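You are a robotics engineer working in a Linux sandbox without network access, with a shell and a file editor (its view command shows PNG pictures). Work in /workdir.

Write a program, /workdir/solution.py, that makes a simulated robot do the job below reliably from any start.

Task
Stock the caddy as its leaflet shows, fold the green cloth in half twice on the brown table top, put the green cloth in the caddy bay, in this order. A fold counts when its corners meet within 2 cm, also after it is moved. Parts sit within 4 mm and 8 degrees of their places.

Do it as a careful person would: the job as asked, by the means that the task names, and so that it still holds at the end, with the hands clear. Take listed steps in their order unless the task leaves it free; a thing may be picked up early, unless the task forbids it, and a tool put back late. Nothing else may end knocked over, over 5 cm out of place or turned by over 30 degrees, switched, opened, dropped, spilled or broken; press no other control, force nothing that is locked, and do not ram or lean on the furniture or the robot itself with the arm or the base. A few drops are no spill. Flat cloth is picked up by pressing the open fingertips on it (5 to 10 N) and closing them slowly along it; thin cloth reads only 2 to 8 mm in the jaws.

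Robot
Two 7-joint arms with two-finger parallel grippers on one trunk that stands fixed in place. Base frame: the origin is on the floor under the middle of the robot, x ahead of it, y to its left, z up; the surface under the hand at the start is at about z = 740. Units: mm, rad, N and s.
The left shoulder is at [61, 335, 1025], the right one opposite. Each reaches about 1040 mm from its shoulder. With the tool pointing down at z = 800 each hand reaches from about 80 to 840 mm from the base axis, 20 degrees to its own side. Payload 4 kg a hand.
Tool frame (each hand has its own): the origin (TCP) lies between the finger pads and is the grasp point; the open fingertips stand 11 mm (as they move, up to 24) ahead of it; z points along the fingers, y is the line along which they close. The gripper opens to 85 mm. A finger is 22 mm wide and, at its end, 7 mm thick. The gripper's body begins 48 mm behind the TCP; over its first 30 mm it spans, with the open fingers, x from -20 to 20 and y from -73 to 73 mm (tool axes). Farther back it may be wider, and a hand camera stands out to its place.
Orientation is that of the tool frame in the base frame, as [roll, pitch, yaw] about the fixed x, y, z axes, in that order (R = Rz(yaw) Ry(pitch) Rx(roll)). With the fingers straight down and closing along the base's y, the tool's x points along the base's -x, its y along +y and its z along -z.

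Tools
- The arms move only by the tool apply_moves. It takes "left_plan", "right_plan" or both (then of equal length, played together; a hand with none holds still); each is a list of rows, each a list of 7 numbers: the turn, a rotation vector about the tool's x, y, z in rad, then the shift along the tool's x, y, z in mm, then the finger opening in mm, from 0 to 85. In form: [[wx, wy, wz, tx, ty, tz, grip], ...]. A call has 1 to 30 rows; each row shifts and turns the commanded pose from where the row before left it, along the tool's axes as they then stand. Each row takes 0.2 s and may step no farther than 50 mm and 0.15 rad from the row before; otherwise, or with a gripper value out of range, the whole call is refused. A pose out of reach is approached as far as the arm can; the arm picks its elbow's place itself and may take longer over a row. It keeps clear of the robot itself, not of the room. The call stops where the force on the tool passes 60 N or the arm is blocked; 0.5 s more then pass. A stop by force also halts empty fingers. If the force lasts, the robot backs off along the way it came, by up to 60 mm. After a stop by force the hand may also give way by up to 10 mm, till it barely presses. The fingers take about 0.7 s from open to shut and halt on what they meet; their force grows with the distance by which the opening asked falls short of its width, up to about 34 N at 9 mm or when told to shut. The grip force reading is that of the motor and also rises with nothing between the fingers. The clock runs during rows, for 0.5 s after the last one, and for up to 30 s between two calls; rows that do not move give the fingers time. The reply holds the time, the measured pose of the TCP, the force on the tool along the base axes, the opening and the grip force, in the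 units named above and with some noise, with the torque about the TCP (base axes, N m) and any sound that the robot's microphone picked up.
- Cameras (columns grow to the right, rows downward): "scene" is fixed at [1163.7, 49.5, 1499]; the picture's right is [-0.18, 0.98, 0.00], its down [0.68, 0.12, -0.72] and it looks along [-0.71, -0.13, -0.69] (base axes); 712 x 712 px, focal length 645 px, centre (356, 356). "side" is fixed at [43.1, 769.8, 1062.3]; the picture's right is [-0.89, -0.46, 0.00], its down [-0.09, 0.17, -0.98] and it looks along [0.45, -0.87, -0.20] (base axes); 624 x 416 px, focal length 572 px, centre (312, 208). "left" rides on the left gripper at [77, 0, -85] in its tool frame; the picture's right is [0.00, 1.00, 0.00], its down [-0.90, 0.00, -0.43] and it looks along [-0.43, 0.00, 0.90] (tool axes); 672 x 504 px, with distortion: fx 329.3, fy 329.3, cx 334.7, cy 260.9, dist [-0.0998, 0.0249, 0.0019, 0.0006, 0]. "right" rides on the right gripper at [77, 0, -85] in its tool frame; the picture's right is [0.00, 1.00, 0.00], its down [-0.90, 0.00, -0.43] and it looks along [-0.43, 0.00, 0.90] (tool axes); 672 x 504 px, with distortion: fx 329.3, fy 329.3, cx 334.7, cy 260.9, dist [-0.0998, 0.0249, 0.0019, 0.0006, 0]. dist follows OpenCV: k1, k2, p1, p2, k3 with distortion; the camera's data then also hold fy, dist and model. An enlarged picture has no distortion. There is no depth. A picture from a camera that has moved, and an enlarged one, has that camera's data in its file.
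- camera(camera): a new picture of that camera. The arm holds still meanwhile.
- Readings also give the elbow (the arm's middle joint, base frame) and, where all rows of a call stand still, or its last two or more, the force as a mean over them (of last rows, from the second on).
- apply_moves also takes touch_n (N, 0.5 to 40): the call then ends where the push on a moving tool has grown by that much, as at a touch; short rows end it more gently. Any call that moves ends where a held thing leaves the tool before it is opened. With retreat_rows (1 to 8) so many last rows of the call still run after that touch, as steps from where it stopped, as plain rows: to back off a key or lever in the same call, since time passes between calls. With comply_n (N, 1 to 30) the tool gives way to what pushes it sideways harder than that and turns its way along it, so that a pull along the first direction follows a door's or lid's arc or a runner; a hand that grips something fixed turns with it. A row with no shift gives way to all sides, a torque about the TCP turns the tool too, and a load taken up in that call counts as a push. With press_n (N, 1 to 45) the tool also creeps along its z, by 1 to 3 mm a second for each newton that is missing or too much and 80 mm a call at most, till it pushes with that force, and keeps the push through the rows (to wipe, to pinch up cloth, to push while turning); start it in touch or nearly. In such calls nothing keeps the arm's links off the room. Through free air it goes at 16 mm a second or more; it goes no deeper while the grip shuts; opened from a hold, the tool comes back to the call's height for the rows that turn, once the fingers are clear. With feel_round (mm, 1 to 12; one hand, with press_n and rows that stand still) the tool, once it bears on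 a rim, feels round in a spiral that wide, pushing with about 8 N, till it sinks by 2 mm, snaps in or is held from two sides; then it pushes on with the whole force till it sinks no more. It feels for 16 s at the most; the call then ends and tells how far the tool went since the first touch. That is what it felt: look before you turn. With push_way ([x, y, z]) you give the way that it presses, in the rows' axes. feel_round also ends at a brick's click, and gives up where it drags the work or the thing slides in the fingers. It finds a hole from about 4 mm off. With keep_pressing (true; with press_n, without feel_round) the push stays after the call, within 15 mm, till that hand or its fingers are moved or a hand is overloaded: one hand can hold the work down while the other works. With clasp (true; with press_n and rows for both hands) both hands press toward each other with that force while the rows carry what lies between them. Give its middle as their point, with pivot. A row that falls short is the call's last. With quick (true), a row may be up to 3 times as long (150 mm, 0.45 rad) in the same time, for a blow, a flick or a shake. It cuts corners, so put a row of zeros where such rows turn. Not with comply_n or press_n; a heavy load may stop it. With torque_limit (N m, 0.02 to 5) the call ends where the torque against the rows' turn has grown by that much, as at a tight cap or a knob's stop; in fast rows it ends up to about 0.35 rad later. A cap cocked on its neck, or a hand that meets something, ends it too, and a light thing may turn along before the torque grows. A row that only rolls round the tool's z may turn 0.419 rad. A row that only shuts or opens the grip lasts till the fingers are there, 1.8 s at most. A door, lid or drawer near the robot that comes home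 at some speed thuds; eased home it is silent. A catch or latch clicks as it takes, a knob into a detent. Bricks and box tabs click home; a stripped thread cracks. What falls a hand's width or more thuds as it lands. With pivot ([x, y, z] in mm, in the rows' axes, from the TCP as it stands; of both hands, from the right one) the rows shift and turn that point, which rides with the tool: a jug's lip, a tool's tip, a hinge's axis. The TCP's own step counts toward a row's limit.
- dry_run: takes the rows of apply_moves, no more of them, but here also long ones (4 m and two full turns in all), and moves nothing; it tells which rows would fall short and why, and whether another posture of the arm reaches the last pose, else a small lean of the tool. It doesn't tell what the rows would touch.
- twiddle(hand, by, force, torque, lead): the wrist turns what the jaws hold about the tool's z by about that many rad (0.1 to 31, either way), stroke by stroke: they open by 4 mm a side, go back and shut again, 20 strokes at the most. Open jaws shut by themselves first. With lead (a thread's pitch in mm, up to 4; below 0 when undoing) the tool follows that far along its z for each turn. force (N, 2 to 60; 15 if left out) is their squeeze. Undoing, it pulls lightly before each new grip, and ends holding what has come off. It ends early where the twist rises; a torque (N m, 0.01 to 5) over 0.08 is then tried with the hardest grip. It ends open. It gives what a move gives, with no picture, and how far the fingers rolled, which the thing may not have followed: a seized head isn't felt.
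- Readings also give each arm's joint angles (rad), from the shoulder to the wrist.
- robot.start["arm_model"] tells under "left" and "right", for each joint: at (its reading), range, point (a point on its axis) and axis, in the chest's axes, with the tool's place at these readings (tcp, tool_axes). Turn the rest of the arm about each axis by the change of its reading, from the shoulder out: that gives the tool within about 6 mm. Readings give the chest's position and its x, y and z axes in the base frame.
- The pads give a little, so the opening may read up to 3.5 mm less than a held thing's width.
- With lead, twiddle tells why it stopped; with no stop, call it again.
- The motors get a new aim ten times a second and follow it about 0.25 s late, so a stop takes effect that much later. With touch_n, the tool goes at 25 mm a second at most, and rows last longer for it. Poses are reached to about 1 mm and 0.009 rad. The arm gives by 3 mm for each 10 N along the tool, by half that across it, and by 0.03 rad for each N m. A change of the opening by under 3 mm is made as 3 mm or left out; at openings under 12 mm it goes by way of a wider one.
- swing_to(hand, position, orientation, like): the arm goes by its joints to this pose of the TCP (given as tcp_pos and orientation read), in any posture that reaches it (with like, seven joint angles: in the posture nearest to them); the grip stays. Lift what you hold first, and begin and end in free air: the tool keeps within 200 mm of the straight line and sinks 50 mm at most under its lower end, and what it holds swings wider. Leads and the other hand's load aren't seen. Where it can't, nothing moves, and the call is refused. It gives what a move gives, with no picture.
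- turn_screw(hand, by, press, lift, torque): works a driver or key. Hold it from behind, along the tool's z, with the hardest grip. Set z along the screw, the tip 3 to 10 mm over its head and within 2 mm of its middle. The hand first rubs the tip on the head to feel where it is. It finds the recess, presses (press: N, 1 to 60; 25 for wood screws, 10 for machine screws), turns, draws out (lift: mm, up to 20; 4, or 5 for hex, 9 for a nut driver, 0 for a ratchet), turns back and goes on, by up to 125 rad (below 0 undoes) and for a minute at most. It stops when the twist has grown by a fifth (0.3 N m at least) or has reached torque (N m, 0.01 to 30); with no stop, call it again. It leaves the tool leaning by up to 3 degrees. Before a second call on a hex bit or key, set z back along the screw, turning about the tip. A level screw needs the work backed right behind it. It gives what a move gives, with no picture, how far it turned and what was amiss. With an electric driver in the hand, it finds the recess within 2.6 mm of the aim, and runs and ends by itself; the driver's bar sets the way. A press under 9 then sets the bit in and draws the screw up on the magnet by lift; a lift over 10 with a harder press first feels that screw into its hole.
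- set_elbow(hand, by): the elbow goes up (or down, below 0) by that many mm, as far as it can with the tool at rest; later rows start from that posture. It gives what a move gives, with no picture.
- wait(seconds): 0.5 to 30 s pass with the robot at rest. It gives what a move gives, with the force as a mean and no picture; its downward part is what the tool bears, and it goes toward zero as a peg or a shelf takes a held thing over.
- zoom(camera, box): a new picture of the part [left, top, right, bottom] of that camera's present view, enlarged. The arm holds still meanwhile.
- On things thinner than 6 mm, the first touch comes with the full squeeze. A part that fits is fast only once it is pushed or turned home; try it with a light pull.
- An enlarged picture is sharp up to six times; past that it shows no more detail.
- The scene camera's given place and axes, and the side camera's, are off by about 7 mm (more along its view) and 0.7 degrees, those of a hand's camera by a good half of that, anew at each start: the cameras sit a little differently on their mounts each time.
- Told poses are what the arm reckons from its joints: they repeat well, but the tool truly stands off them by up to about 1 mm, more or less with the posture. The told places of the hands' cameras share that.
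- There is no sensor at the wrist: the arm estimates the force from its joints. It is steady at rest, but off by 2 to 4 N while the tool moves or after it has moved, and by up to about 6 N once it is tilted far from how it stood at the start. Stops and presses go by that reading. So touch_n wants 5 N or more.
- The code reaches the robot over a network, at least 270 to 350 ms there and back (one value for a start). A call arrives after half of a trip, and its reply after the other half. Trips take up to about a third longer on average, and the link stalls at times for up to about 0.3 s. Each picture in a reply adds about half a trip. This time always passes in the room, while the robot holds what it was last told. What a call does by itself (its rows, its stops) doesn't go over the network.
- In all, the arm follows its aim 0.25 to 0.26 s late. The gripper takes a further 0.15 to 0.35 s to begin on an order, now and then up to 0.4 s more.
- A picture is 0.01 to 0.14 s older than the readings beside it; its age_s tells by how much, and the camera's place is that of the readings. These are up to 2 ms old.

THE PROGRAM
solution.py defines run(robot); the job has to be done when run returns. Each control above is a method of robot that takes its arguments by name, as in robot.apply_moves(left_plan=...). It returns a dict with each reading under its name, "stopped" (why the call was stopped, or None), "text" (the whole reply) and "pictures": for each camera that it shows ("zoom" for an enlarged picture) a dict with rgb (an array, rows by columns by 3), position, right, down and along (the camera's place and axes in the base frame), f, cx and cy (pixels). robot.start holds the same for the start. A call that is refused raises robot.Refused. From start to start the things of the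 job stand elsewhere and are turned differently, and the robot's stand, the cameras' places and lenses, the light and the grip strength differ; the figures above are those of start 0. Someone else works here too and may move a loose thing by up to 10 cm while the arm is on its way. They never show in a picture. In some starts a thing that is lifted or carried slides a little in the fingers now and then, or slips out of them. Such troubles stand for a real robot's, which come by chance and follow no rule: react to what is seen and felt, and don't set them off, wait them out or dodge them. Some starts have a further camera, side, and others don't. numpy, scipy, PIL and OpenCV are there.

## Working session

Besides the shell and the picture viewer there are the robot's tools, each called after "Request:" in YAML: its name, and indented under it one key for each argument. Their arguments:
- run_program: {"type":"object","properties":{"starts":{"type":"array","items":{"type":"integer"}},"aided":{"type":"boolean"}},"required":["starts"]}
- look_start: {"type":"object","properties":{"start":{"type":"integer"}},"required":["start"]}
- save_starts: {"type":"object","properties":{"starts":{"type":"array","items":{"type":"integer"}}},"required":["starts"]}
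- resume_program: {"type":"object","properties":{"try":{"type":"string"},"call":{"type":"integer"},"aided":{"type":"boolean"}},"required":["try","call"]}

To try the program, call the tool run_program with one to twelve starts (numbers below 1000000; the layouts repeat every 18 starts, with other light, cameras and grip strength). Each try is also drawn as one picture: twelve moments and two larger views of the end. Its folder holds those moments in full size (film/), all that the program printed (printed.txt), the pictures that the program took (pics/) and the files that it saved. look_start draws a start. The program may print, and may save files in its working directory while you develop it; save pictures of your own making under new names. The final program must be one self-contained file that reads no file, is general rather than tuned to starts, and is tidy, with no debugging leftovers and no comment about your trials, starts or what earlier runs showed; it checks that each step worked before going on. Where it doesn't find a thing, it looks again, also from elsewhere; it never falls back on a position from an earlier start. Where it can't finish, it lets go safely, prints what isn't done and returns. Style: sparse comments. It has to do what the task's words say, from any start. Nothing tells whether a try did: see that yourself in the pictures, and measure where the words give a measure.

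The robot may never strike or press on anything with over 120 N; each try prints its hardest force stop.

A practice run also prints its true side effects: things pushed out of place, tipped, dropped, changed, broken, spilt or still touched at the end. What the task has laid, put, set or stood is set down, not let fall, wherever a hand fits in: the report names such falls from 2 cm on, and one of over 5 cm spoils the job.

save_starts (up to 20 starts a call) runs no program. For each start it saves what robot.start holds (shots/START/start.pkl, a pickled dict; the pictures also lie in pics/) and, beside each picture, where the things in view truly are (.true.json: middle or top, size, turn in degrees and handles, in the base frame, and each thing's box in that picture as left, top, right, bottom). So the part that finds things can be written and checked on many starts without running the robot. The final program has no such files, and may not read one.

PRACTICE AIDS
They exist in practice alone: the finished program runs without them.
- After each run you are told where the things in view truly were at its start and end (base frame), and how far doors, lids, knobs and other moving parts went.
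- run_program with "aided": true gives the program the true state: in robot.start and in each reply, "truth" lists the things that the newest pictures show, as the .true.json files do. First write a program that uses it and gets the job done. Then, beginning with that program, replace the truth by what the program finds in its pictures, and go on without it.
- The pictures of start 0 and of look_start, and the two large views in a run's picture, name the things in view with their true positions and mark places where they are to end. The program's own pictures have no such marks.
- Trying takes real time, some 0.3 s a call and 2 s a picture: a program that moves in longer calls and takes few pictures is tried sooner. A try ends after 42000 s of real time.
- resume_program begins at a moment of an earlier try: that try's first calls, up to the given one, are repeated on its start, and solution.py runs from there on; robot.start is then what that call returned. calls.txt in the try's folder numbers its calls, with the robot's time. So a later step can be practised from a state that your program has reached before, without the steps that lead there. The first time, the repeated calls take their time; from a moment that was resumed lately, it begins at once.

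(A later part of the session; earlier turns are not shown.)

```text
truly, parts that move: white mailer right inner wall turns from 90 (shut) to 0 (open) degrees: 0 at the start, 0 to 0 on the way, 0 at the end; white mailer front wall turns from 90 (shut) to 0 (open) degrees: 0 at the start, 0 to 0 on the way, 0 at the end; white mailer right front ear turns from 90 (shut) to 0 (open) degrees: -0 at the start, -0 to -0 on the way, -0 at the end; white mailer right outer wall turns from 90 (shut) to 0 (open) degrees: -0 at the start, -0 to -0 on the way, -0 at the end; white mailer right wall top turns from 90 (shut) to 0 (open) degrees: 0 at the start, 0 to 0 on the way, 0 at the end; white mailer left outer wall turns from 90 (shut) to 0 (open) degrees: -0 at the start, -0 to -0 on the way, -0 at the end; white mailer back wall turns from 90 (shut) to 0 (open) degrees: -0 at the start, -0 to -0 on the way, -0 at the end; white mailer right back ear turns from 90 (shut) to 0 (open) degrees: 0 at the start, 0 to 0 on the way, 0 at the end

start 313: the program ran to its end; ended at 404 s after 190 calls; force stops 0; side effects: none; picture: runs/032_start313/film.png
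truly, at the start (base frame, mm): blue caddy middle [538.0, -224.0, 773.0], turned -89.0 degrees; filler tub middle [614.0, -35.0, 761.0], turned -85.0 degrees; roller sleeve middle [734.0, -25.0, 778.0], turned 23.0 degrees; stain bottle middle [514.0, -86.0, 773.0], turned -84.0 degrees; green cloth middle [544.0, 197.0, 741.0], its own corners [[389.0, 3.0, 741.0], [694.0, 13.0, 741.0], [690.0, 377.0, 741.0], [386.0, 368.0, 741.0]], 100% lying open; brown table top top [680.0, 325.0, 740.0], turned -90.0 degrees; caddy bay top [573.0, -223.0, 746.0], turned -89.0 degrees
truly, at the end (base frame, mm): blue caddy middle [538.0, -224.0, 773.0], turned -89.0 degrees; filler tub middle [408.0, -166.0, 767.0], turned -154.0 degrees; roller sleeve middle [410.0, -232.0, 800.0], turned 26.0 degrees; stain bottle middle [411.0, -288.0, 779.0], turned 152.0 degrees; green cloth middle [586.0, -230.0, 756.0], its own corners [[650.0, -143.0, 750.0], [641.0, -148.0, 753.0], [650.0, -141.0, 747.0], [646.0, -142.0, 749.0]], 24% lying open; brown table top top [680.0, 325.0, 740.0], turned -90.0 degrees; caddy bay top [573.0, -223.0, 746.0], turned -89.0 degrees; white mailer right front ear middle [405.0, 560.0, 741.0], turned to -0.0 degrees (shut 90.0, open 0.0); white mailer right inner wall middle [490.0, 487.0, 741.0], turned to 0.0 degrees (shut 90.0, open 0.0); white mailer right wall top middle [490.0, 519.0, 741.0], turned to 0.0 degrees (shut 90.0, open 0.0); white mailer right outer wall middle [490.0, 552.0, 741.0], turned to -0.0 degrees (shut 90.0, open 0.0); white mailer front wall middle [404.0, 670.0, 741.0], turned to 0.0 degrees (shut 90.0, open 0.0); white mailer right back ear middle [574.0, 560.0, 741.0], turned to 0.0 degrees (shut 90.0, open 0.0);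 white mailer middle [490.0, 670.0, 741.0], turned -90.0 degrees; white mailer back wall middle [576.0, 670.0, 741.0], turned to -0.0 degrees (shut 90.0, open 0.0); white mailer right lid wing middle [661.0, 572.0, 741.0], turned to 0.0 degrees (shut 90.0, open 0.0)
truly, parts that move: white mailer right front ear turns from 90 (shut) to 0 (open) degrees: -0 at the start, -0 to -0 on the way, -0 at the end; white mailer right inner wall turns from 90 (shut) to 0 (open) degrees: 0 at the start, 0 to 0 on the way, 0 at the end; white mailer right wall top turns from 90 (shut) to 0 (open) degrees: 0 at the start, 0 to 0 on the way, 0 at the end; white mailer right outer wall turns from 90 (shut) to 0 (open) degrees: -0 at the start, -0 to -0 on the way, -0 at the end; white mailer front wall turns from 90 (shut) to 0 (open) degrees: 0 at the start, 0 to 0 on the way, 0 at the end; white mailer right back ear turns from 90 (shut) to 0 (open) degrees: 0 at the start, 0 to 0 on the way, 0 at the end; white mailer back wall turns from 90 (shut) to 0 (open) degrees: -0 at the start, -0 to -0 on the way, -0 at the end; white mailer right lid wing turns from 90 (shut) to 0 (open) degrees: 0 at the start, 0 to 0 on the way, 0 at the end

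start 314: the program ran to its end; ended at 292 s after 131 calls; force stops 0; side effects: none; picture: runs/032_start314/film.png
truly, at the start (base frame, mm): blue caddy middle [557.0, -333.0, 773.0], turned -90.0 degrees; filler tub middle [455.0, -171.0, 761.0], turned -71.0 degrees; roller sleeve middle [569.0, -161.0, 778.0], turned -18.0 degrees; stain bottle middle [690.0, -114.0, 773.0], turned -45.0 degrees; green cloth middle [534.0, 130.0, 741.0], its own corners [[397.0, -77.0, 741.0], [700.0, -40.0, 741.0], [663.0, 323.0, 741.0], [361.0, 286.0, 741.0]], 100% lying open; brown table top top [680.0, 225.0, 740.0], turned -90.0 degrees; caddy bay top [592.0, -333.0, 746.0], turned -90.0 degrees
truly, at the end (base frame, mm): blue caddy middle [557.0, -333.0, 773.0], turned -90.0 degrees; filler tub middle [430.0, -274.0, 767.0], turned -123.0 degrees; roller sleeve middle [428.0, -339.0, 800.0], turned -33.0 degrees; stain bottle middle [429.0, -396.0, 779.0], turned -45.0 degrees; green cloth middle [605.0, -341.0, 755.0], its own corners [[673.0, -251.0, 749.0], [666.0, -259.0, 753.0], [671.0, -257.0, 747.0], [666.0, -258.0, 749.0]], 24% lying open; brown table top top [680.0, 225.0, 740.0], turned -90.0 degrees; caddy bay top [592.0, -333.0, 746.0], turned -90.0 degrees; white mailer right front ear middle [405.0, 460.0, 741.0], turned to -0.0 degrees (shut 90.0, open 0.0); white mailer front wall middle [404.0, 570.0, 741.0], turned to 0.0 degrees (shut 90.0, open 0.0); white mailer right outer wall middle [490.0, 452.0, 741.0], turned to -0.0 degrees (shut 90.0, open 0.0); white mailer right wall top middle [490.0, 419.0, 741.0], turned to 0.0 degrees (shut 90.0, open 0.0); white mailer middle [490.0, 570.0, 741.0], turned -90.0 degrees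; white mailer right inner wall middle [490.0, 387.0, 741.0], turned to 0.0 degrees (shut 90.0, open 0.0); white mailer right back ear middle [574.0, 460.0, 741.0], turned to 0.0 degrees (shut 90.0, open 0.0); white mailer left front ear middle [405.0, 680.0, 741.0], turned to -0.0 degrees (shut 90.0, open 0.0); white mailer back wall middle [576.0, 570.0, 741.0], turned to -0.0 degrees (shut 90.0, open 0.0)
truly, parts that move: white mailer right front ear turns from 90 (shut) to 0 (open) degrees: -0 at the start, -0 to -0 on the way, -0 at the end; white mailer front wall turns from 90 (shut) to 0 (open) degrees: 0 at the start, 0 to 0 on the way, 0 at the end; white mailer right outer wall turns from 90 (shut) to 0 (open) degrees: -0 at the start, -0 to -0 on the way, -0 at the end; white mailer right wall top turns from 90 (shut) to 0 (open) degrees: 0 at the start, 0 to 0 on the way, 0 at the end; white mailer right inner wall turns from 90 (shut) to 0 (open) degrees: 0 at the start, 0 to 0 on the way, 0 at the end; white mailer right back ear turns from 90 (shut) to 0 (open) degrees: 0 at the start, 0 to 0 on the way, 0 at the end; white mailer left front ear turns from 90 (shut) to 0 (open) degrees: -0 at the start, -0 to -0 on the way, -0 at the end; white mailer back wall turns from 90 (shut) to 0 (open) degrees: -0 at the start, -0 to -0 on the way, -0 at the end

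start 315: the program ran to its end; ended at 290 s after 131 calls; force stops 0; side effects: none; picture: runs/032_start315/film.png
truly, at the start (base frame, mm): blue caddy middle [604.0, -321.0, 773.0], turned -92.0 degrees; filler tub middle [782.0, -122.0, 761.0], turned 38.0 degrees; roller sleeve middle [479.0, -118.0, 778.0], turned 3.0 degrees; stain bottle middle [594.0, -117.0, 773.0], turned 131.0 degrees; green cloth middle [594.0, 123.0, 741.0], its own corners [[485.0, -100.0, 741.0], [780.0, -24.0, 741.0], [697.0, 331.0, 741.0], [402.0, 255.0, 741.0]], 100% lying open; brown table top top [730.0, 225.0, 740.0], turned -90.0 degrees; caddy bay top [639.0, -322.0, 746.0], turned -92.0 degrees
truly, at the end (base frame, mm): blue caddy middle [604.0, -321.0, 773.0], turned -92.0 degrees; filler tub middle [479.0, -257.0, 767.0], turned -9.0 degrees; roller sleeve middle [476.0, -322.0, 800.0], turned -29.0 degrees; stain bottle middle [474.0, -380.0, 779.0], turned -155.0 degrees; green cloth middle [649.0, -332.0, 756.0], its own corners [[717.0, -244.0, 750.0], [708.0, -252.0, 754.0], [717.0, -245.0, 747.0], [711.0, -245.0, 748.0]], 24% lying open; brown table top top [730.0, 225.0, 740.0], turned -90.0 degrees; caddy bay top [639.0, -322.0, 746.0], turned -92.0 degrees; white mailer right front ear middle [455.0, 460.0, 741.0], turned to -0.0 degrees (shut 90.0, open 0.0); white mailer front wall middle [454.0, 570.0, 741.0], turned to 0.0 degrees (shut 90.0, open 0.0); white mailer right outer wall middle [540.0, 452.0, 741.0], turned to -0.0 degrees (shut 90.0, open 0.0); white mailer right wall top middle [540.0, 419.0, 741.0], turned to 0.0 degrees (shut 90.0, open 0.0); white mailer middle [540.0, 570.0, 741.0], turned -90.0 degrees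; white mailer right inner wall middle [540.0, 387.0, 741.0], turned to 0.0 degrees (shut 90.0, open 0.0); white mailer right back ear middle [624.0, 460.0, 741.0], turned to 0.0 degrees (shut 90.0, open 0.0); white mailer back wall middle [626.0, 570.0, 741.0], turned to -0.0 degrees (shut 90.0, open 0.0); white mailer left outer wall middle [540.0, 688.0, 741.0], turned to -0.0 degrees (shut 90.0, open 0.0)
truly, parts that move: white mailer right front ear turns from 90 (shut) to 0 (open) degrees: -0 at the start, -0 to -0 on the way, -0 at the end; white mailer front wall turns from 90 (shut) to 0 (open) degrees: 0 at the start, 0 to 0 on the way, 0 at the end; white mailer right outer wall turns from 90 (shut) to 0 (open) degrees: -0 at the start, -0 to -0 on the way, -0 at the end; white mailer right wall top turns from 90 (shut) to 0 (open) degrees: 0 at the start, 0 to 0 on the way, 0 at the end; white mailer right inner wall turns from 90 (shut) to 0 (open) degrees: 0 at the start, 0 to 0 on the way, 0 at the end; white mailer left front ear turns from 90 (shut) to 0 (open) degrees: -0 at the start, -0 to -0 on the way, -0 at the end; white mailer right back ear turns from 90 (shut) to 0 (open) degrees: 0 at the start, 0 to 0 on the way, 0 at the end; white mailer back wall turns from 90 (shut) to 0 (open) degrees: -0 at the start, -0 to -0 on the way, -0 at the end

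start 316: the program ran to its end; ended at 290 s after 131 calls; force stops 0; side effects: none; picture: runs/032_start316/film.png
truly, at the start (base frame, mm): blue caddy middle [552.0, -319.0, 773.0], turned -89.0 degrees; filler tub middle [372.0, -129.0, 761.0], turned 5.0 degrees; roller sleeve middle [582.0, -113.0, 778.0], turned -75.0 degrees; stain bottle middle [432.0, -138.0, 773.0], turned -106.0 degrees; green cloth middle [544.0, 156.0, 741.0], its own corners [[371.0, -24.0, 741.0], [676.0, -41.0, 741.0], [705.0, 323.0, 741.0], [400.0, 340.0, 741.0]], 100% lying open; brown table top top [680.0, 225.0, 740.0], turned -90.0 degrees; caddy bay top [587.0, -318.0, 746.0], turned -89.0 degrees; white mailer right inner wall middle [490.0, 387.0, 741.0], turned to 0.0 degrees (shut 90.0, open 0.0); white mailer right wall top middle [490.0, 419.0, 741.0], turned to 0.0 degrees (shut 90.0, open 0.0); white mailer right outer wall middle [490.0, 452.0, 741.0], turned to -0.0 degrees (shut 90.0, open 0.0); white mailer right back ear middle [575.0, 460.0, 741.0], turned to 0.0 degrees (shut 90.0, open 0.0)
truly, at the end (base frame, mm): blue caddy middle [552.0, -319.0, 773.0], turned -89.0 degrees; filler tub middle [423.0, -262.0, 767.0], turned -47.0 degrees; roller sleeve middle [425.0, -328.0, 800.0], turned -105.0 degrees; stain bottle middle [427.0, -385.0, 779.0], turned -67.0 degrees; green cloth middle [596.0, -324.0, 754.0], its own corners [[666.0, -235.0, 749.0], [661.0, -244.0, 752.0], [664.0, -234.0, 747.0], [659.0, -234.0, 748.0]], 26% lying open; brown table top top [680.0, 225.0, 740.0], turned -90.0 degrees; caddy bay top [587.0, -318.0, 746.0], turned -89.0 degrees; white mailer right front ear middle [405.0, 460.0, 741.0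], turned to -0.0 degrees (shut 90.0, open 0.0); white mailer front wall middle [404.0, 570.0, 741.0], turned to 0.0 degrees (shut 90.0, open 0.0); white mailer right outer wall middle [490.0, 452.0, 741.0], turned to -0.0 degrees (shut 90.0, open 0.0); white mailer right wall top middle [490.0, 419.0, 741.0], turned to 0.0 degrees (shut 90.0, open 0.0); white mailer middle [490.0, 570.0, 741.0], turned -90.0 degrees; white mailer right inner wall middle [490.0, 387.0, 741.0], turned to 0.0 degrees (shut 90.0, open 0.0); white mailer right back ear middle [575.0, 460.0, 741.0], turned to 0.0 degrees (shut 90.0, open 0.0); white mailer left front ear middle [405.0, 680.0, 741.0], turned to -0.0 degrees (shut 90.0, open 0.0); white mailer back wall middle [576.0, 570.0, 741.0], turned to -0.0 degrees (shut 90.0, open 0.0)
truly, parts that move: white mailer right inner wall turns from 90 (shut) to 0 (open) degrees: 0 at the start, 0 to 0 on the way, 0 at the end; white mailer right wall top turns from 90 (shut) to 0 (open) degrees: 0 at the start, 0 to 0 on the way, 0 at the end; white mailer right outer wall turns from 90 (shut) to 0 (open) degrees: -0 at the start, -0 to -0 on the way, -0 at the end; white mailer right back ear turns from 90 (shut) to 0 (open) degrees: 0 at the start, 0 to 0 on the way, 0 at the end; white mailer right front ear turns from 90 (shut) to 0 (open) degrees: -0 at the start, -0 to -0 on the way, -0 at the end; white mailer front wall turns from 90 (shut) to 0 (open) degrees: 0 at the start, 0 to 0 on the way, 0 at the end; white mailer left front ear turns from 90 (shut) to 0 (open) degrees: -0 at the start, -0 to -0 on the way, -0 at the end; white mailer back wall turns from 90 (shut) to 0 (open) degrees: -0 at the start, -0 to -0 on the way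, -0 at the end

start 317: the program ran to its end; ended at 289 s after 131 calls; force stops 0; side effects: none; picture: runs/032_start317/film.png
truly, at the start (base frame, mm): blue caddy middle [550.0, -361.0, 773.0], turned -89.0 degrees; filler tub middle [467.0, -205.0, 761.0], turned -88.0 degrees; roller sleeve middle [606.0, -198.0, 778.0], turned -101.0 degrees; stain bottle middle [400.0, -214.0, 773.0], turned 140.0 degrees; green cloth middle [550.0, 95.0, 741.0], its own corners [[424.0, -119.0, 741.0], [724.0, -66.0, 741.0], [670.0, 294.0, 741.0], [369.0, 242.0, 741.0]], 100% lying open; brown table top top [680.0, 175.0, 740.0], turned -90.0 degrees; caddy bay top [585.0, -360.0, 746.0], turned -89.0 degrees; white mailer right inner wall middle [490.0, 337.0, 741.0], turned to 0.0 degrees (shut 90.0, open 0.0); white mailer right wall top middle [490.0, 369.0, 741.0], turned to 0.0 degrees (shut 90.0, open 0.0); white mailer right outer wall middle [490.0, 402.0, 741.0], turned to -0.0 degrees (shut 90.0, open 0.0); white mailer right back ear middle [575.0, 410.0, 741.0], turned to 0.0 degrees (shut 90.0, open 0.0); white mailer right front ear middle [405.0, 410.0, 741.0], turned to -0.0 degrees (shut 90.0, open 0.0); white mailer right lid wing middle [661.0, 422.0, 741.0], turned to 0.0 degrees (shut 90.0, open 0.0)
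truly, at the end (base frame, mm): blue caddy middle [550.0, -361.0, 773.0], turned -89.0 degrees; filler tub middle [422.0, -304.0, 767.0], turned -134.0 degrees; roller sleeve middle [423.0, -370.0, 800.0], turned -108.0 degrees; stain bottle middle [424.0, -426.0, 779.0], turned 171.0 degrees; green cloth middle [591.0, -368.0, 751.0], its own corners [[672.0, -282.0, 747.0], [661.0, -286.0, 754.0], [667.0, -284.0, 747.0], [661.0, -284.0, 748.0]], 27% lying open; brown table top top [680.0, 175.0, 740.0], turned -90.0 degrees; caddy bay top [585.0, -360.0, 746.0], turned -89.0 degrees; white mailer front wall middle [404.0, 520.0, 741.0], turned to 0.0 degrees (shut 90.0, open 0.0); white mailer right front ear middle [405.0, 410.0, 741.0], turned to -0.0 degrees (shut 90.0, open 0.0); white mailer middle [490.0, 520.0, 741.0], turned -90.0 degrees; white mailer right outer wall middle [490.0, 402.0, 741.0], turned to -0.0 degrees (shut 90.0, open 0.0); white mailer right wall top middle [490.0, 369.0, 741.0], turned to 0.0 degrees (shut 90.0, open 0.0); white mailer right inner wall middle [490.0, 337.0, 741.0], turned to 0.0 degrees (shut 90.0, open 0.0); white mailer left outer wall middle [490.0, 638.0, 741.0], turned to -0.0 degrees (shut 90.0, open 0.0); white mailer back wall middle [576.0, 520.0, 741.0], turned to -0.0 degrees (shut 90.0, open 0.0); white mailer right back ear middle [575.0, 410.0, 741.0], turned to 0.0 degrees (shut 90.0, open 0.0)
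truly, parts that move: white mailer right inner wall turns from 90 (shut) to 0 (open) degrees: 0 at the start, 0 to 0 on the way, 0 at the end; white mailer right wall top turns from 90 (shut) to 0 (open) degrees: 0 at the start, 0 to 0 on the way, 0 at the end; white mailer right outer wall turns from 90 (shut) to 0 (open) degrees: -0 at the start, -0 to -0 on the way, -0 at the end; white mailer right back ear turns from 90 (shut) to 0 (open) degrees: 0 at the start, 0 to 0 on the way, 0 at the end; white mailer right front ear turns from 90 (shut) to 0 (open) degrees: -0 at the start, -0 to -0 on the way, -0 at the end; white mailer right lid wing turns from 90 (shut) to 0 (open) degrees: 0 at the start, 0 to 0 on the way, 0 at the end; white mailer front wall turns from 90 (shut) to 0 (open) degrees: 0 at the start, 0 to 0 on the way, 0 at the end; white mailer left outer wall turns from 90 (shut) to 0 (open) degrees: -0 at the start, -0 to -0 on the way, -0 at the end
```

```bash
cd /workdir && md5sum solution.py && wc -l solution.py && ls -d runs/032_* && for d in runs/032_*; do echo "== $d $(wc -l < $d/calls.txt) calls; printed: $(cat $d/printed.txt | head -5)"; done
```

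```text
2366b71dbc2b8fd051528f1ba9b5a8b2  solution.py
1463 solution.py
runs/032_start306
runs/032_start307
runs/032_start308
runs/032_start309
runs/032_start310
runs/032_start311
runs/032_start312
runs/032_start313
runs/032_start314
runs/032_start315
runs/032_start316
runs/032_start317
== runs/032_start306 141 calls; printed: 
== runs/032_start307 145 calls; printed: 
== runs/032_start308 132 calls; printed: 
== runs/032_start309 135 calls; printed: 
== runs/032_start310 140 calls; printed: 
== runs/032_start311 131 calls; printed: 
== runs/032_start312 161 calls; printed: 
== runs/032_start313 190 calls; printed: 
== runs/032_start314 131 calls; printed: 
== runs/032_start315 131 calls; printed: 
== runs/032_start316 131 calls; printed: 
== runs/032_start317 131 calls; printed: 
```

```bash
cd /workdir && ls runs/032_313 runs/032_313/pics 2>/dev/null | head -80; cut -c1-170 runs/032_313/calls.txt | head -130
```

```text
cut: runs/032_313/calls.txt: No such file or directory
```

```bash
cd /workdir && ls runs/032_start313 runs/032_start313/pics | tr '\n' ' ' | cut -c1-3000; echo; cut -c1-110 runs/032_start313/calls.txt | head -115
```

```text
runs/032_start313: calls.txt film film.png pics printed.txt solution.py  runs/032_start313/pics: 000_left.json 000_left.png 000_right.json 000_right.png 000_scene.json 000_scene.png 000_side.json 000_side.png 006_right.json 006_right.png 008_right.json 008_right.png 011_right.json 011_right.png 014_right.json 014_right.png 016_right.json 016_right.png 021_right.json 021_right.png 024_right.json 024_right.png 026_right.json 026_right.png 032_right.json 032_right.png 035_right.json 035_right.png 037_right.json 037_right.png 042_right.json 042_right.png 045_right.json 045_right.png 051_right.json 051_right.png 054_right.json 054_right.png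 056_right.json 056_right.png 061_right.json 061_right.png 066_right.json 066_right.png 069_right.json 069_right.png 071_right.json 071_right.png 074_right.json 074_right.png 076_right.json 076_right.png 081_right.json 081_right.png 092_right.json 092_right.png 095_right.json 095_right.png 097_right.json 097_right.png 100_right.json 100_right.png 102_right.json 102_right.png 107_right.json 107_right.png 116_right.json 116_right.png 119_right.json 119_right.png 121_right.json 121_right.png 123_right.json 123_right.png 126_right.json 126_right.png 130_right.json 130_right.png 133_right.json 133_right.png 138_right.json 138_right.png 140_scene.json 140_scene.png 141_side.json 141_side.png 143_left.json 143_left.png 145_left.json 145_left.png 148_left.json 148_left.png 151_left.json 151_left.png 152_right.json 152_right.png 168_left.json 168_left.png 170_left.json 170_left.png 173_right.json 173_right.png 195_left.json 195_left.png 197_left.json 197_left.png 206_left.json 206_left.png 209_right.json 209_right.png 219_right.json 219_right.png 225_right.json 225_right.png 

1 11.6 s swing_to
2 16.6 s swing_to
3 18.2 s apply_moves
4 18.6 s camera
5 22.4 s apply_moves
6 22.8 s camera
7 26.6 s apply_moves
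8 27.0 s camera
9 32.2 s apply_moves
10 32.6 s camera
11 34.2 s apply_moves
12 34.5 s camera
13 35.8 s apply_moves
14 38.2 s apply_moves
15 40.5 s apply_moves
16 40.9 s camera
17 45.2 s apply_moves
18 45.5 s camera
19 49.1 s apply_moves
20 49.4 s camera
21 50.7 s apply_moves
22 52.8 s apply_moves
23 54.2 s apply_moves
24 55.2 s apply_moves
25 55.6 s camera
26 59.1 s apply_moves
27 59.4 s camera
28 60.7 s apply_moves
29 61.0 s camera
30 62.3 s apply_moves
31 64.9 s apply_moves
32 67.4 s apply_moves
33 67.8 s camera
34 73.3 s apply_moves
35 73.7 s camera
36 74.9 s apply_moves
37 78.5 s apply_moves
38 80.0 s apply_moves
39 81.2 s apply_moves
40 81.6 s camera
41 85.2 s apply_moves
42 85.5 s camera
43 87.0 s apply_moves
44 87.3 s camera
45 88.6 s apply_moves
46 91.8 s apply_moves
47 93.9 s apply_moves
48 94.2 s camera
49 96.6 s apply_moves
50 98.3 s apply_moves
51 100.7 s apply_moves
52 101.0 s camera
53 104.8 s apply_moves
54 105.2 s camera
55 109.0 s apply_moves
56 109.4 s camera
57 115.9 s apply_moves
58 116.2 s camera
59 117.7 s apply_moves
60 118.0 s camera
61 119.3 s apply_moves
62 121.7 s apply_moves
63 123.6 s apply_moves
64 123.9 s camera
65 131.1 s apply_moves
66 132.5 s apply_moves
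67 133.5 s apply_moves
68 135.8 s apply_moves
69 137.8 s apply_moves
70 139.2 s apply_moves
71 140.7 s apply_moves
72 142.9 s apply_moves
73 143.3 s camera
74 147.1 s apply_moves
75 147.5 s camera
76 151.3 s apply_moves
77 151.7 s camera
78 154.9 s apply_moves
79 155.2 s camera
80 156.7 s apply_moves
81 157.0 s camera
82 158.3 s apply_moves
83 160.8 s apply_moves
84 163.4 s apply_moves
85 163.7 s camera
86 169.4 s apply_moves
87 170.5 s apply_moves
88 173.0 s apply_moves
89 174.6 s apply_moves
90 175.9 s apply_moves
91 177.3 s apply_moves
92 179.7 s apply_moves
93 180.1 s camera
94 183.9 s apply_moves
95 184.3 s camera
96 188.1 s apply_moves
97 188.4 s camera
98 193.1 s apply_moves
99 193.4 s camera
100 194.7 s apply_moves
101 195.0 s camera
102 196.3 s apply_moves
103 199.5 s apply_moves
104 201.6 s apply_moves
105 201.9 s camera
106 205.6 s apply_moves
107 206.0 s camera
108 207.2 s apply_moves
109 209.3 s apply_moves
110 210.7 s apply_moves
111 212.1 s apply_moves
112 212.5 s camera
113 215.8 s apply_moves
114 216.1 s camera
115 216.6 s camera
```

```bash
cd /workdir && sed -n 1,420p solution.py
```

```text
"""Stocks the caddy, folds the green cloth twice and lays it in the caddy's bay."""
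from contextlib import suppress
from functools import partial
from itertools import product

import cv2
import numpy as np
from scipy.ndimage import maximum_filter1d
from scipy.optimize import least_squares
from scipy.spatial.transform import Rotation

X, Y, Z = np.eye(3)
TABLE = 740.0
HANDS = ('left', 'right')


class Failed(Exception):
    """The job cannot go on."""


class Mishap(Failed):
    """A step went wrong, and may be tried again."""


def at(p, z):
    return np.array([p[0], p[1], z], float)


def unit(v):
    return v / np.linalg.norm(v)


def dist(p, q):
    return float(np.hypot(p[0] - q[0], p[1] - q[1]))


def heading(angle):
    return np.array([np.cos(angle), np.sin(angle), 0.0])


def angle_of(v):
    return float(np.arctan2(v[1], v[0]))


def wrap(angle, period=2 * np.pi):
    return (angle + period / 2) % period - period / 2


def rotation(vector):
    return cv2.Rodrigues(np.array(vector, float))[0]


def ring(n):
    a = np.arange(n) * 2 * np.pi / n
    return np.c_[np.cos(a), np.sin(a), 0 * a]


def tip_reach(grip):
    """How far the fingertips stand ahead of the TCP at this opening."""
    return float(np.interp(grip, [0, 15, 30, 40, 50, 55, 71, 85], [24, 23.9, 23.3, 22.1, 20.6, 19.8, 15.8, 11]))


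# ---------------------------------------------------------------- pictures

# Colours, told by log(red / green), log(blue / green) and the log of the brightness against the picture's median.
TONES = {
    'red': lambda a, b, light: (a + b > 0.24) & (a > 0.4),
    'yellow': lambda a, b, light: (2 * a + b < -0.08) & (a > -0.08) & (b < -0.22),
    'grey': lambda a, b, light: (b - a > -0.3) & (b - a < 0.2) & (b > -0.2) & (a > -0.13) & (light < 0.05),
    'blue': lambda a, b, light: (b - a > 0.27) & (b > 0.08),
    'green': lambda a, b, light: (a < -0.04) & (a + b < -0.17),
}
CONTRASTS = {'red': (1, -1.75, 0.75), 'yellow': (-0.6, 1.5, -1), 'grey': (-1, 0, 1), 'blue': (-1, 0, 1)}
MOUNT_SPREAD = np.array([3, 3, 7, 0.005, 0.005, 0.005])


class View:
    """A picture with its camera. `mount` is the camera's shift and turn from its told place."""

    def __init__(self, picture, mount=None, grip=None):
        self.rgb = picture['rgb'].astype(np.float32)
        self.told = np.array(picture['position'], float)
        self.axes = np.array([picture['right'], picture['down'], picture['along']], float).T
        self.focal = np.array([picture['f'], picture.get('fy', picture['f'])], float)
        self.centre = np.array([picture['cx'], picture['cy']], float)
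        self.lens = np.array(picture.get('dist', np.zeros(5)), float)
        self.mount = np.zeros(6) if mount is None else mount
        self.clear = np.pad(np.ones(np.subtract(self.rgb.shape[:2], 4), bool), 2)
        if grip is not None:
            self.clear &= ~self.fingers(grip)
        r, g, b = np.log(cv2.GaussianBlur(self.rgb, (0, 0), 0.8) + 4).transpose(2, 0, 1)
        self.hues, self.shades, self.tones = (r - g, b - g, g - np.median(g)), 40 * np.log(self.rgb + 10), {}

    def pose(self, mount=None):
        mount = self.mount if mount is None else mount
        return self.told + self.axes @ mount[:3], self.axes @ rotation(mount[3:])

    @property
    def eye(self):
        return self.pose()[0]

    def local(self, points):
        eye, axes = self.pose()
        return (np.asarray(points, float) - eye) @ axes

    def project(self, points):
        d = self.local(points)
        depth = np.maximum(d[..., 2], 1.0)
        x, y = d[..., 0] / depth, d[..., 1] / depth
        k1, k2, p1, p2, k3 = self.lens
        r = np.minimum(x * x + y * y, 3.0)
        x, y = x * k + 2 * p1 * x * y + p2 * (r + 2 * x * x), y * k + p1 * (r + 2 * y * y) + 2 * p2 * x * y
        return np.stack([x, y], -1) * self.focal + self.centre

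    def ray(self, pixel):
        """The point one unit ahead of the camera, in its frame, that this pixel shows."""
        matrix = np.array([[self.focal[0], 0, self.centre[0]], [0, self.focal[1], self.centre[1]], [0, 0, 1]])
        return np.append(cv2.undistortPoints(np.array([[pixel]], float), matrix, self.lens), 1.0)

    def sample(self, points, image=None):
        """The picture's values at a two-dimensional array of points."""
        uv = np.clip(self.project(points) - 0.5, -9, 9999).astype(np.float32)
        return cv2.remap(self.rgb if image is None else image, uv, None, cv2.INTER_LINEAR,
                         borderMode=cv2.BORDER_REPLICATE)

    def fingers(self, grip):
        """Mask of the pixels in which a hand camera sees the fingers, with some margin."""
        v, u = np.indices(self.rgb.shape[:2])
        right, down = (u - self.centre[0]) / self.focal[0], (v - self.centre[1]) / self.focal[1]
        right, down = (1 - self.lens[0] * (right ** 2 + down ** 2)) * np.array([right, down])
        inward, mask = np.maximum(0.902 * down + 0.431, 1e-6), False
        for gap in (64, 77, 90):
            y, z = abs(right) * gap / inward, (0.902 - 0.431 * down) * gap / inward - 85
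            outer = grip / 2 + np.interp(z, [-45, -38, -10, 10], [70, 44, 30, 19])
            mask = mask | (z < tip_reach(grip) + 3) & (y > grip / 2 - 4) & (y < outer)
        return mask

    def shows(self, points):
        """Which points lie in the picture and not behind the hand's own fingers."""
        uv = np.clip(np.nan_to_num(self.project(points)), 0, np.subtract(self.clear.shape[::-1], 1)).astype(int)
        return self.clear[uv[..., 1], uv[..., 0]]

    def hull(self, points):
        return cv2.convexHull(self.project(points).astype(np.float32))

    def hidden(self, points, covers):
        """Which points fall within the picture of one of these convex bodies, each given by points."""
        hulls = [self.hull(cover) for cover in covers if self.local(cover)[:, 2].min() > 40]
        return np.array([any(cv2.pointPolygonTest(hull, tuple(pixel), False) > 0 for hull in hulls)
                         for pixel in self.project(points)])

    def lift(self, local, z, mount=None):
        """Where the rays through points in the camera's frame meet the height z."""
        eye, axes = self.pose(mount)
        rays = local @ axes.T
        return eye + rays * ((z - eye[2]) / rays[..., 2])[..., None]

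    def tone(self, name):
        """Mask of the pixels that have the named colour."""
        if name not in self.tones:
            self.tones[name] = TONES[name](*self.hues).astype(np.float32)
        return self.tones[name]

    def contrast(self, name):
        """A grey picture in which the named colour is bright against what surrounds it."""
        return self.rgb @ np.array(CONTRASTS[name], np.float32)

    def edges(self, points, normals, image, reach, least):
        """Finds along each normal where a grey `image` falls, or a colour one changes, most steeply.

        Gives the hits and which of them are sound."""
        def fall(a, b):
            return a - b if image.ndim == 2 else np.linalg.norm(a - b, axis=-1)

        steps = np.linspace(-reach, reach, 41)
        line = points[:, None] + steps[:, None] * normals[:, None]
        values = cv2.GaussianBlur(self.sample(line, image), (9, 1), 1.6)
        slope = fall(values[:, :-2], values[:, 2:])
        best = np.clip(np.argmax(slope, 1), 1, 37)
        rows = np.arange(len(points))
        before, peak, after = (slope[rows, best + k] for k in (-1, 0, 1))
        nudge = np.clip((after - before) / (2 * np.maximum(2 * peak - before - after, 1e-6)), -1, 1)
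        hits = points + ((best + nudge - 19) * reach / 20)[:, None] * normals
        drop = fall(values[rows, np.maximum(best - 7, 0)], values[rows, np.minimum(best + 9, 40)])
        return hits, (drop > least) & (best > 1) & (best < 37) & self.shows(hits)


def grid(low, high, pitch, z):
    """Points of a level grid, indexed [x, y]."""
    x, y = np.meshgrid(np.arange(low[0], high[0], pitch), np.arange(low[1], high[1], pitch), indexing='ij')
    return np.stack([x, y, np.full(x.shape, float(z))], -1)


# ---------------------------------------------------------------- the caddy

class Caddy:
    """The caddy's place. Its own x runs from the block with the holes toward the bay."""
    HALF = (162.5, 100.0)
    BAY = (-86.8, 157.0, 94.4)
    FLOOR, BLOCK, RIM, PEG_TOP = 746.0, 762.0, 770.0, 807.0
    HOLES = ((-127.6, 60.1, 24.4), (-127.6, -62.0, 15.5))
    PEG = (-127.3, -6.0)

    def __init__(self, x, y, turn):
        self.pose = np.array([x, y, turn], float)
        self.centre = np.array([x, y, 0.0])
        self.axes = rotation([0, 0, turn])

    def point(self, x, y, z):
        return self.centre + self.axes @ [x, y, z]

    def own(self, points):
        return (np.asarray(points) - self.centre) @ self.axes

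    @property
    def bay(self):
        return self.point((self.BAY[0] + self.BAY[1]) / 2, 0, self.FLOOR)

    def floor(self, point):
        """The height of what bears a thing at this place."""
        own = self.own(point)
        if max(abs(own[:2]) / self.HALF) > 1:
            return TABLE
        sunk = own[0] > self.BAY[0] or any(dist(own, hole) < hole[2] - 8 for hole in self.HOLES)
        return self.FLOOR if sunk else self.BLOCK

    def outline(self, view):
        """Points on the border of the blue paint as the camera sees it, with their outward normals."""
        (length, width), (near, far, inner) = self.HALF, self.BAY
        sides = [((-length, -85), (-length, 85), (-1, 0), self.BLOCK), ((length, -85), (length, 85), (1, 0), self.RIM),
                 ((near, -70), (near, 70), (1, 0), self.RIM), ((far, -70), (far, 70), (-1, 0), self.RIM)]
        for s in (1, -1):
            sides += [((-75, s * width), (150, s * width), (0, s), self.RIM),
                      ((-155, s * width), (-105, s * width), (0, s), self.BLOCK),
                      ((-65, s * inner), (135, s * inner), (0, -s), self.RIM)]
        rows = [[*p, *n, top, self.FLOOR] for a, b, n, top in sides for p in np.linspace(a, b, 12)]
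        rows += [[x + r * n[0], y + r * n[1], -n[0], -n[1], self.BLOCK, self.BLOCK]
                 for x, y, r in self.HOLES for n in ring(32)]
        rows = np.array(rows)
        points, normals = rows[:, :2] @ self.axes.T[:2] + self.centre, rows[:, 2:4] @ self.axes.T[:2]
        facing = ((view.told - points) * normals).sum(1) > 0
        points[:, 2] = np.where(facing, rows[:, 5], rows[:, 4])
        return points + normals * view.local(points)[:, 2:] * 0.2 / view.focal[0], normals


def spot_caddy(views):
    """Matches the caddy's plan against the blue in the pictures."""
    cells = grid((200, -750), (1050, 600), 4, 764)
    blue = sum(v.sample(cells, v.tone('blue')) * v.shows(cells) for v in views).astype(np.float32)
    patch = grid((-216, -216), (217, 217), 4, 0)
    best = (0, None)
    for turn in np.arange(0, 2 * np.pi, 0.06):
        x, y = np.moveaxis(Caddy(0, 0, turn).own(patch)[..., :2], -1, 0)
        outside = np.maximum(abs(x) - Caddy.HALF[0], abs(y) - Caddy.HALF[1])
        paint = (outside < 4) & ((outside > -11) | (x < Caddy.BAY[0]))
        kernel = paint - 0.6 * (~paint & (outside < 22))
        score = cv2.filter2D(blue, -1, (kernel / paint.sum()).astype(np.float32), borderType=cv2.BORDER_CONSTANT)
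        k = np.unravel_index(np.argmax(score), score.shape)
        if score[k] > best[0]:
            best = (score[k], Caddy(*cells[k][:2], turn))
    return best[1] if best[0] > 0.3 else None


def fit_caddy(caddy, views, reaches, mount=None, covers=()):
    """Snaps the caddy to the pictures' edges, and with it the camera's `mount` if given. None if it won't fit."""
    free = 3 if mount is None else 9
    images = [v.contrast('blue') for v in views]
    for reach in reaches:
        found, expected = [], 0
        for view, image in zip(views, images):
            points, normals = caddy.outline(view)
            shown = view.shows(points) & ~view.hidden(points, covers)
            hits, sound = view.edges(points, normals, image, reach, 18)
            sound &= shown
            expected += ((normals[shown] @ caddy.axes)[:, :2] ** 2).sum(0)
            found.append((view, view.local(hits[sound]), caddy.own(points[sound]), normals[sound] @ caddy.axes))
        if sum(len(f[1]) for f in found) < 20:
            return None

        def misses(x):
            trial, shift = Caddy(*x[:3]), None if mount is None else x[3:]
            return np.concatenate([((trial.own(v.lift(rays, p[:, 2], shift)) - p) * n).sum(1)
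                                   for v, rays, p, n in found] + [x[3:] / MOUNT_SPREAD[:free - 3]] * 4)

        start = caddy.pose if mount is None else np.r_[caddy.pose, mount]
        fit = least_squares(misses, start, loss='cauchy', f_scale=reach / 6,
                            x_scale=np.r_[3, 3, 0.02, MOUNT_SPREAD][:free])
        caddy = Caddy(*fit.x[:3])
        if mount is not None:
            mount[:] = fit.x[3:]
    normals = np.concatenate([f[3] for f in found])
    agreeing = (normals[abs(fit.fun[:len(normals)]) < 1.2, :2] ** 2).sum(0)
    return caddy if np.all(agreeing > np.maximum(0.55 * expected, 4)) else None


# ---------------------------------------------------------------- the parts

class Part:
    """A round part. Its mark is the cylinder (colour, radius, from and to what height) by which it is seen."""

    def __init__(self, name, radius, height, mark, hold, seat):
        self.name, self.radius, self.height = name, radius, height
        self.tone, self.mark = mark[0], mark[1:]
        self.mark_middle, self.hold, self.seat = (mark[2] + mark[3]) / 2, hold, seat
        # A mark that is about as long as it is wide tells nothing of the direction.
        self.shows_axis = abs(mark[3] - mark[2] - 2 * mark[1]) > 20
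        self.reversible = seat[2] == Caddy.BLOCK
        self.entry = Caddy.PEG_TOP if self.reversible else Caddy.BLOCK
        self.foot, self.axis, self.in_camera, self.seated = None, Z, None, False

    def rims(self, foot, axis, mark=None):
        radius, low, high = mark or self.mark
        a = unit(np.cross(axis, X if abs(axis[0]) < 0.7 else Y))
        rim = radius * ring(48) @ np.array([a, np.cross(axis, a), axis])
        return np.r_[foot + low * axis + rim, foot + high * axis + rim]

    def body(self, foot, axis, margin=0):
        return self.rims(foot, axis, (self.radius + margin, -margin, self.height + margin))

    @property
    def standing(self):
        return self.axis[2] > 0.96


def leaflet_parts():
    """The parts in the order of the leaflet's steps, each with its seat in the caddy."""
    return [Part('filler tub', 24.5, 42, ('red', 24.4, 34.2, 41.7), 25, (*Caddy.HOLES[0][:2], Caddy.FLOOR)),
            Part('roller sleeve', 17, 76, ('yellow', 16.7, 1.7, 76.1), 44, (*Caddy.PEG, Caddy.BLOCK)),
            Part('stain bottle', 14.5, 66, ('grey', 10.4, 51.3, 66), 24, (*Caddy.HOLES[1][:2], Caddy.FLOOR))]


def fit_part(view, part, placing, spread, reaches=(5, 2.5, 1.5)):
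    """Fits the mark's silhouette; placing(x) gives (foot, axis). Gives them and the share of the edge that agrees."""
    ways, axes, x = ring(60), view.pose()[1], np.zeros(len(spread))

    def extremes(x):
        rims = part.rims(*placing(x))
        d = view.local(rims)
        out = d / d[:, 2:] @ ways.T
        return rims[out.argmax(0)], out.max(0), d[:, 2].mean()

    for reach in reaches:
        points, _, depth = extremes(x)
        # The glossy cap has no steady colour of its own: close by, any edge will do.
        image = view.shades if part.tone == 'grey' and reach <= 3 else view.contrast(part.tone)
        hits, sound = view.edges(points, ways @ axes.T, image, reach, 7)
        if sound.sum() < 12:
            return (*placing(x), 0.0)
        d = view.local(hits)
        seen = (d / d[:, 2:] * ways).sum(1)
        fit = least_squares(lambda x: np.r_[((extremes(x)[1] - seen) * depth)[sound], x / spread], x,
                            loss='cauchy', f_scale=reach / 5, x_scale=spread)
        x = fit.x
    agree = (abs(fit.fun[:sound.sum()]) < 0.5 + depth / 500).sum() / max(view.shows(points).sum(), 24)
    return (*placing(x), agree)


def guess_part(view, part, floor, leaning):
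    """Poses (foot, axis) that would explain a blob of the mark's colour: leaning, or else standing or lying."""
    if leaning:
        axes = np.concatenate([np.sin(a) * ring(16) + np.cos(a) * Z for a in (0.35, 0.7, 1.0, 1.3)])
        stances = [(None, z, axes) for z in range(755, 840, 7)]
    else:
        stances = [(level, level + rise, axes) for level in (TABLE, Caddy.FLOOR, Caddy.BLOCK)
                   for rise, axes in ((part.mark_middle, [Z]), (part.radius, ring(36)))]
    mask = cv2.morphologyEx(view.tone(part.tone).astype(np.uint8), cv2.MORPH_OPEN, np.ones((3, 3)))
    for contour in cv2.findContours(mask, cv2.RETR_EXTERNAL, cv2.CHAIN_APPROX_SIMPLE)[0]:
        blob = cv2.convexHull(contour).astype(np.float32) + 0.5
        m = cv2.moments(blob)
        if m['m00'] < 40 or cv2.contourArea(contour) < 0.5 * m['m00']:
            continue
        ray = view.ray([m['m10'] / m['m00'], m['m01'] / m['m00']])
        for level, z, axes in stances:
            mark = view.lift(ray, z)
            borne = max(map(floor, mark + 45 * ring(6))) > TABLE if leaning else floor(mark) == level
            if not (borne and 250 < mark[0] < 1050 and abs(mark[1]) < 750 and view.shows(mark)):
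                continue
            for axis in axes:
                foot = mark - part.mark_middle * axis
                if leaning and not -4 < foot[2] - part.radius * np.hypot(*axis[:2]) - TABLE < 30:
                    continue
                shape = view.hull(part.rims(foot, axis))
                common = cv2.intersectConvexConvex(shape, blob)[0]
                if common > (0.35 if leaning else 0.5) * (cv2.contourArea(shape) + m['m00'] - common):
                    yield foot, axis


def evidence(view, part, foot, axis):
    """How much more of the mark's colour the picture has inside its silhouette than just round it."""
    shape = view.hull(part.rims(foot, axis))[:, 0] - 0.5
    low = np.maximum(shape.min(0).astype(int) - 12, 0)
    high = np.maximum(shape.max(0).astype(int) + 13, 0)
    window = np.s_[low[1]:high[1], low[0]:high[0]]
    clear, colour = view.clear[window], view.tone(part.tone)[window]
    if not clear.any():
        return 0.0
    inside = cv2.fillConvexPoly(np.zeros(clear.shape, np.uint8), ((shape - low) * 16).astype(np.int32), 1, shift=4)
    around = clear & (cv2.dilate(inside, np.ones((17, 17))) > cv2.dilate(inside, np.ones((3, 3))))
    inside = clear & (inside > 0)
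    if not around.any() or inside.sum() <= 0.4 * cv2.contourArea(shape):
        return 0.0
    return float(colour[inside].mean() - 1.5 * colour[around].mean())


def flanks(view, part, foot, axis):
    """How far the picture has an edge along both sides of the body, from 0 to 1."""
    side = unit(np.cross(axis, foot - view.eye))
    line = foot + np.linspace(0.08, 0.7, 12)[:, None] * part.height * axis
    share = 1.0
    for way in (side, -side):
        points = line[:, None] + (part.radius + np.linspace(-2.4, 2.4, 5))[:, None] * way
        shades = view.sample(points, view.shades)
        step = np.linalg.norm(shades[:, 2:] - shades[:, :-2], axis=-1).max(1)
        share *= np.mean(np.clip((step - 3) / 8, 0, 1) * view.shows(points[:, 2]))
    return float(share)


def spot_part(views, part, floor):
    """The pose (foot, axis) on which two pictures from different places agree best, or None."""
```

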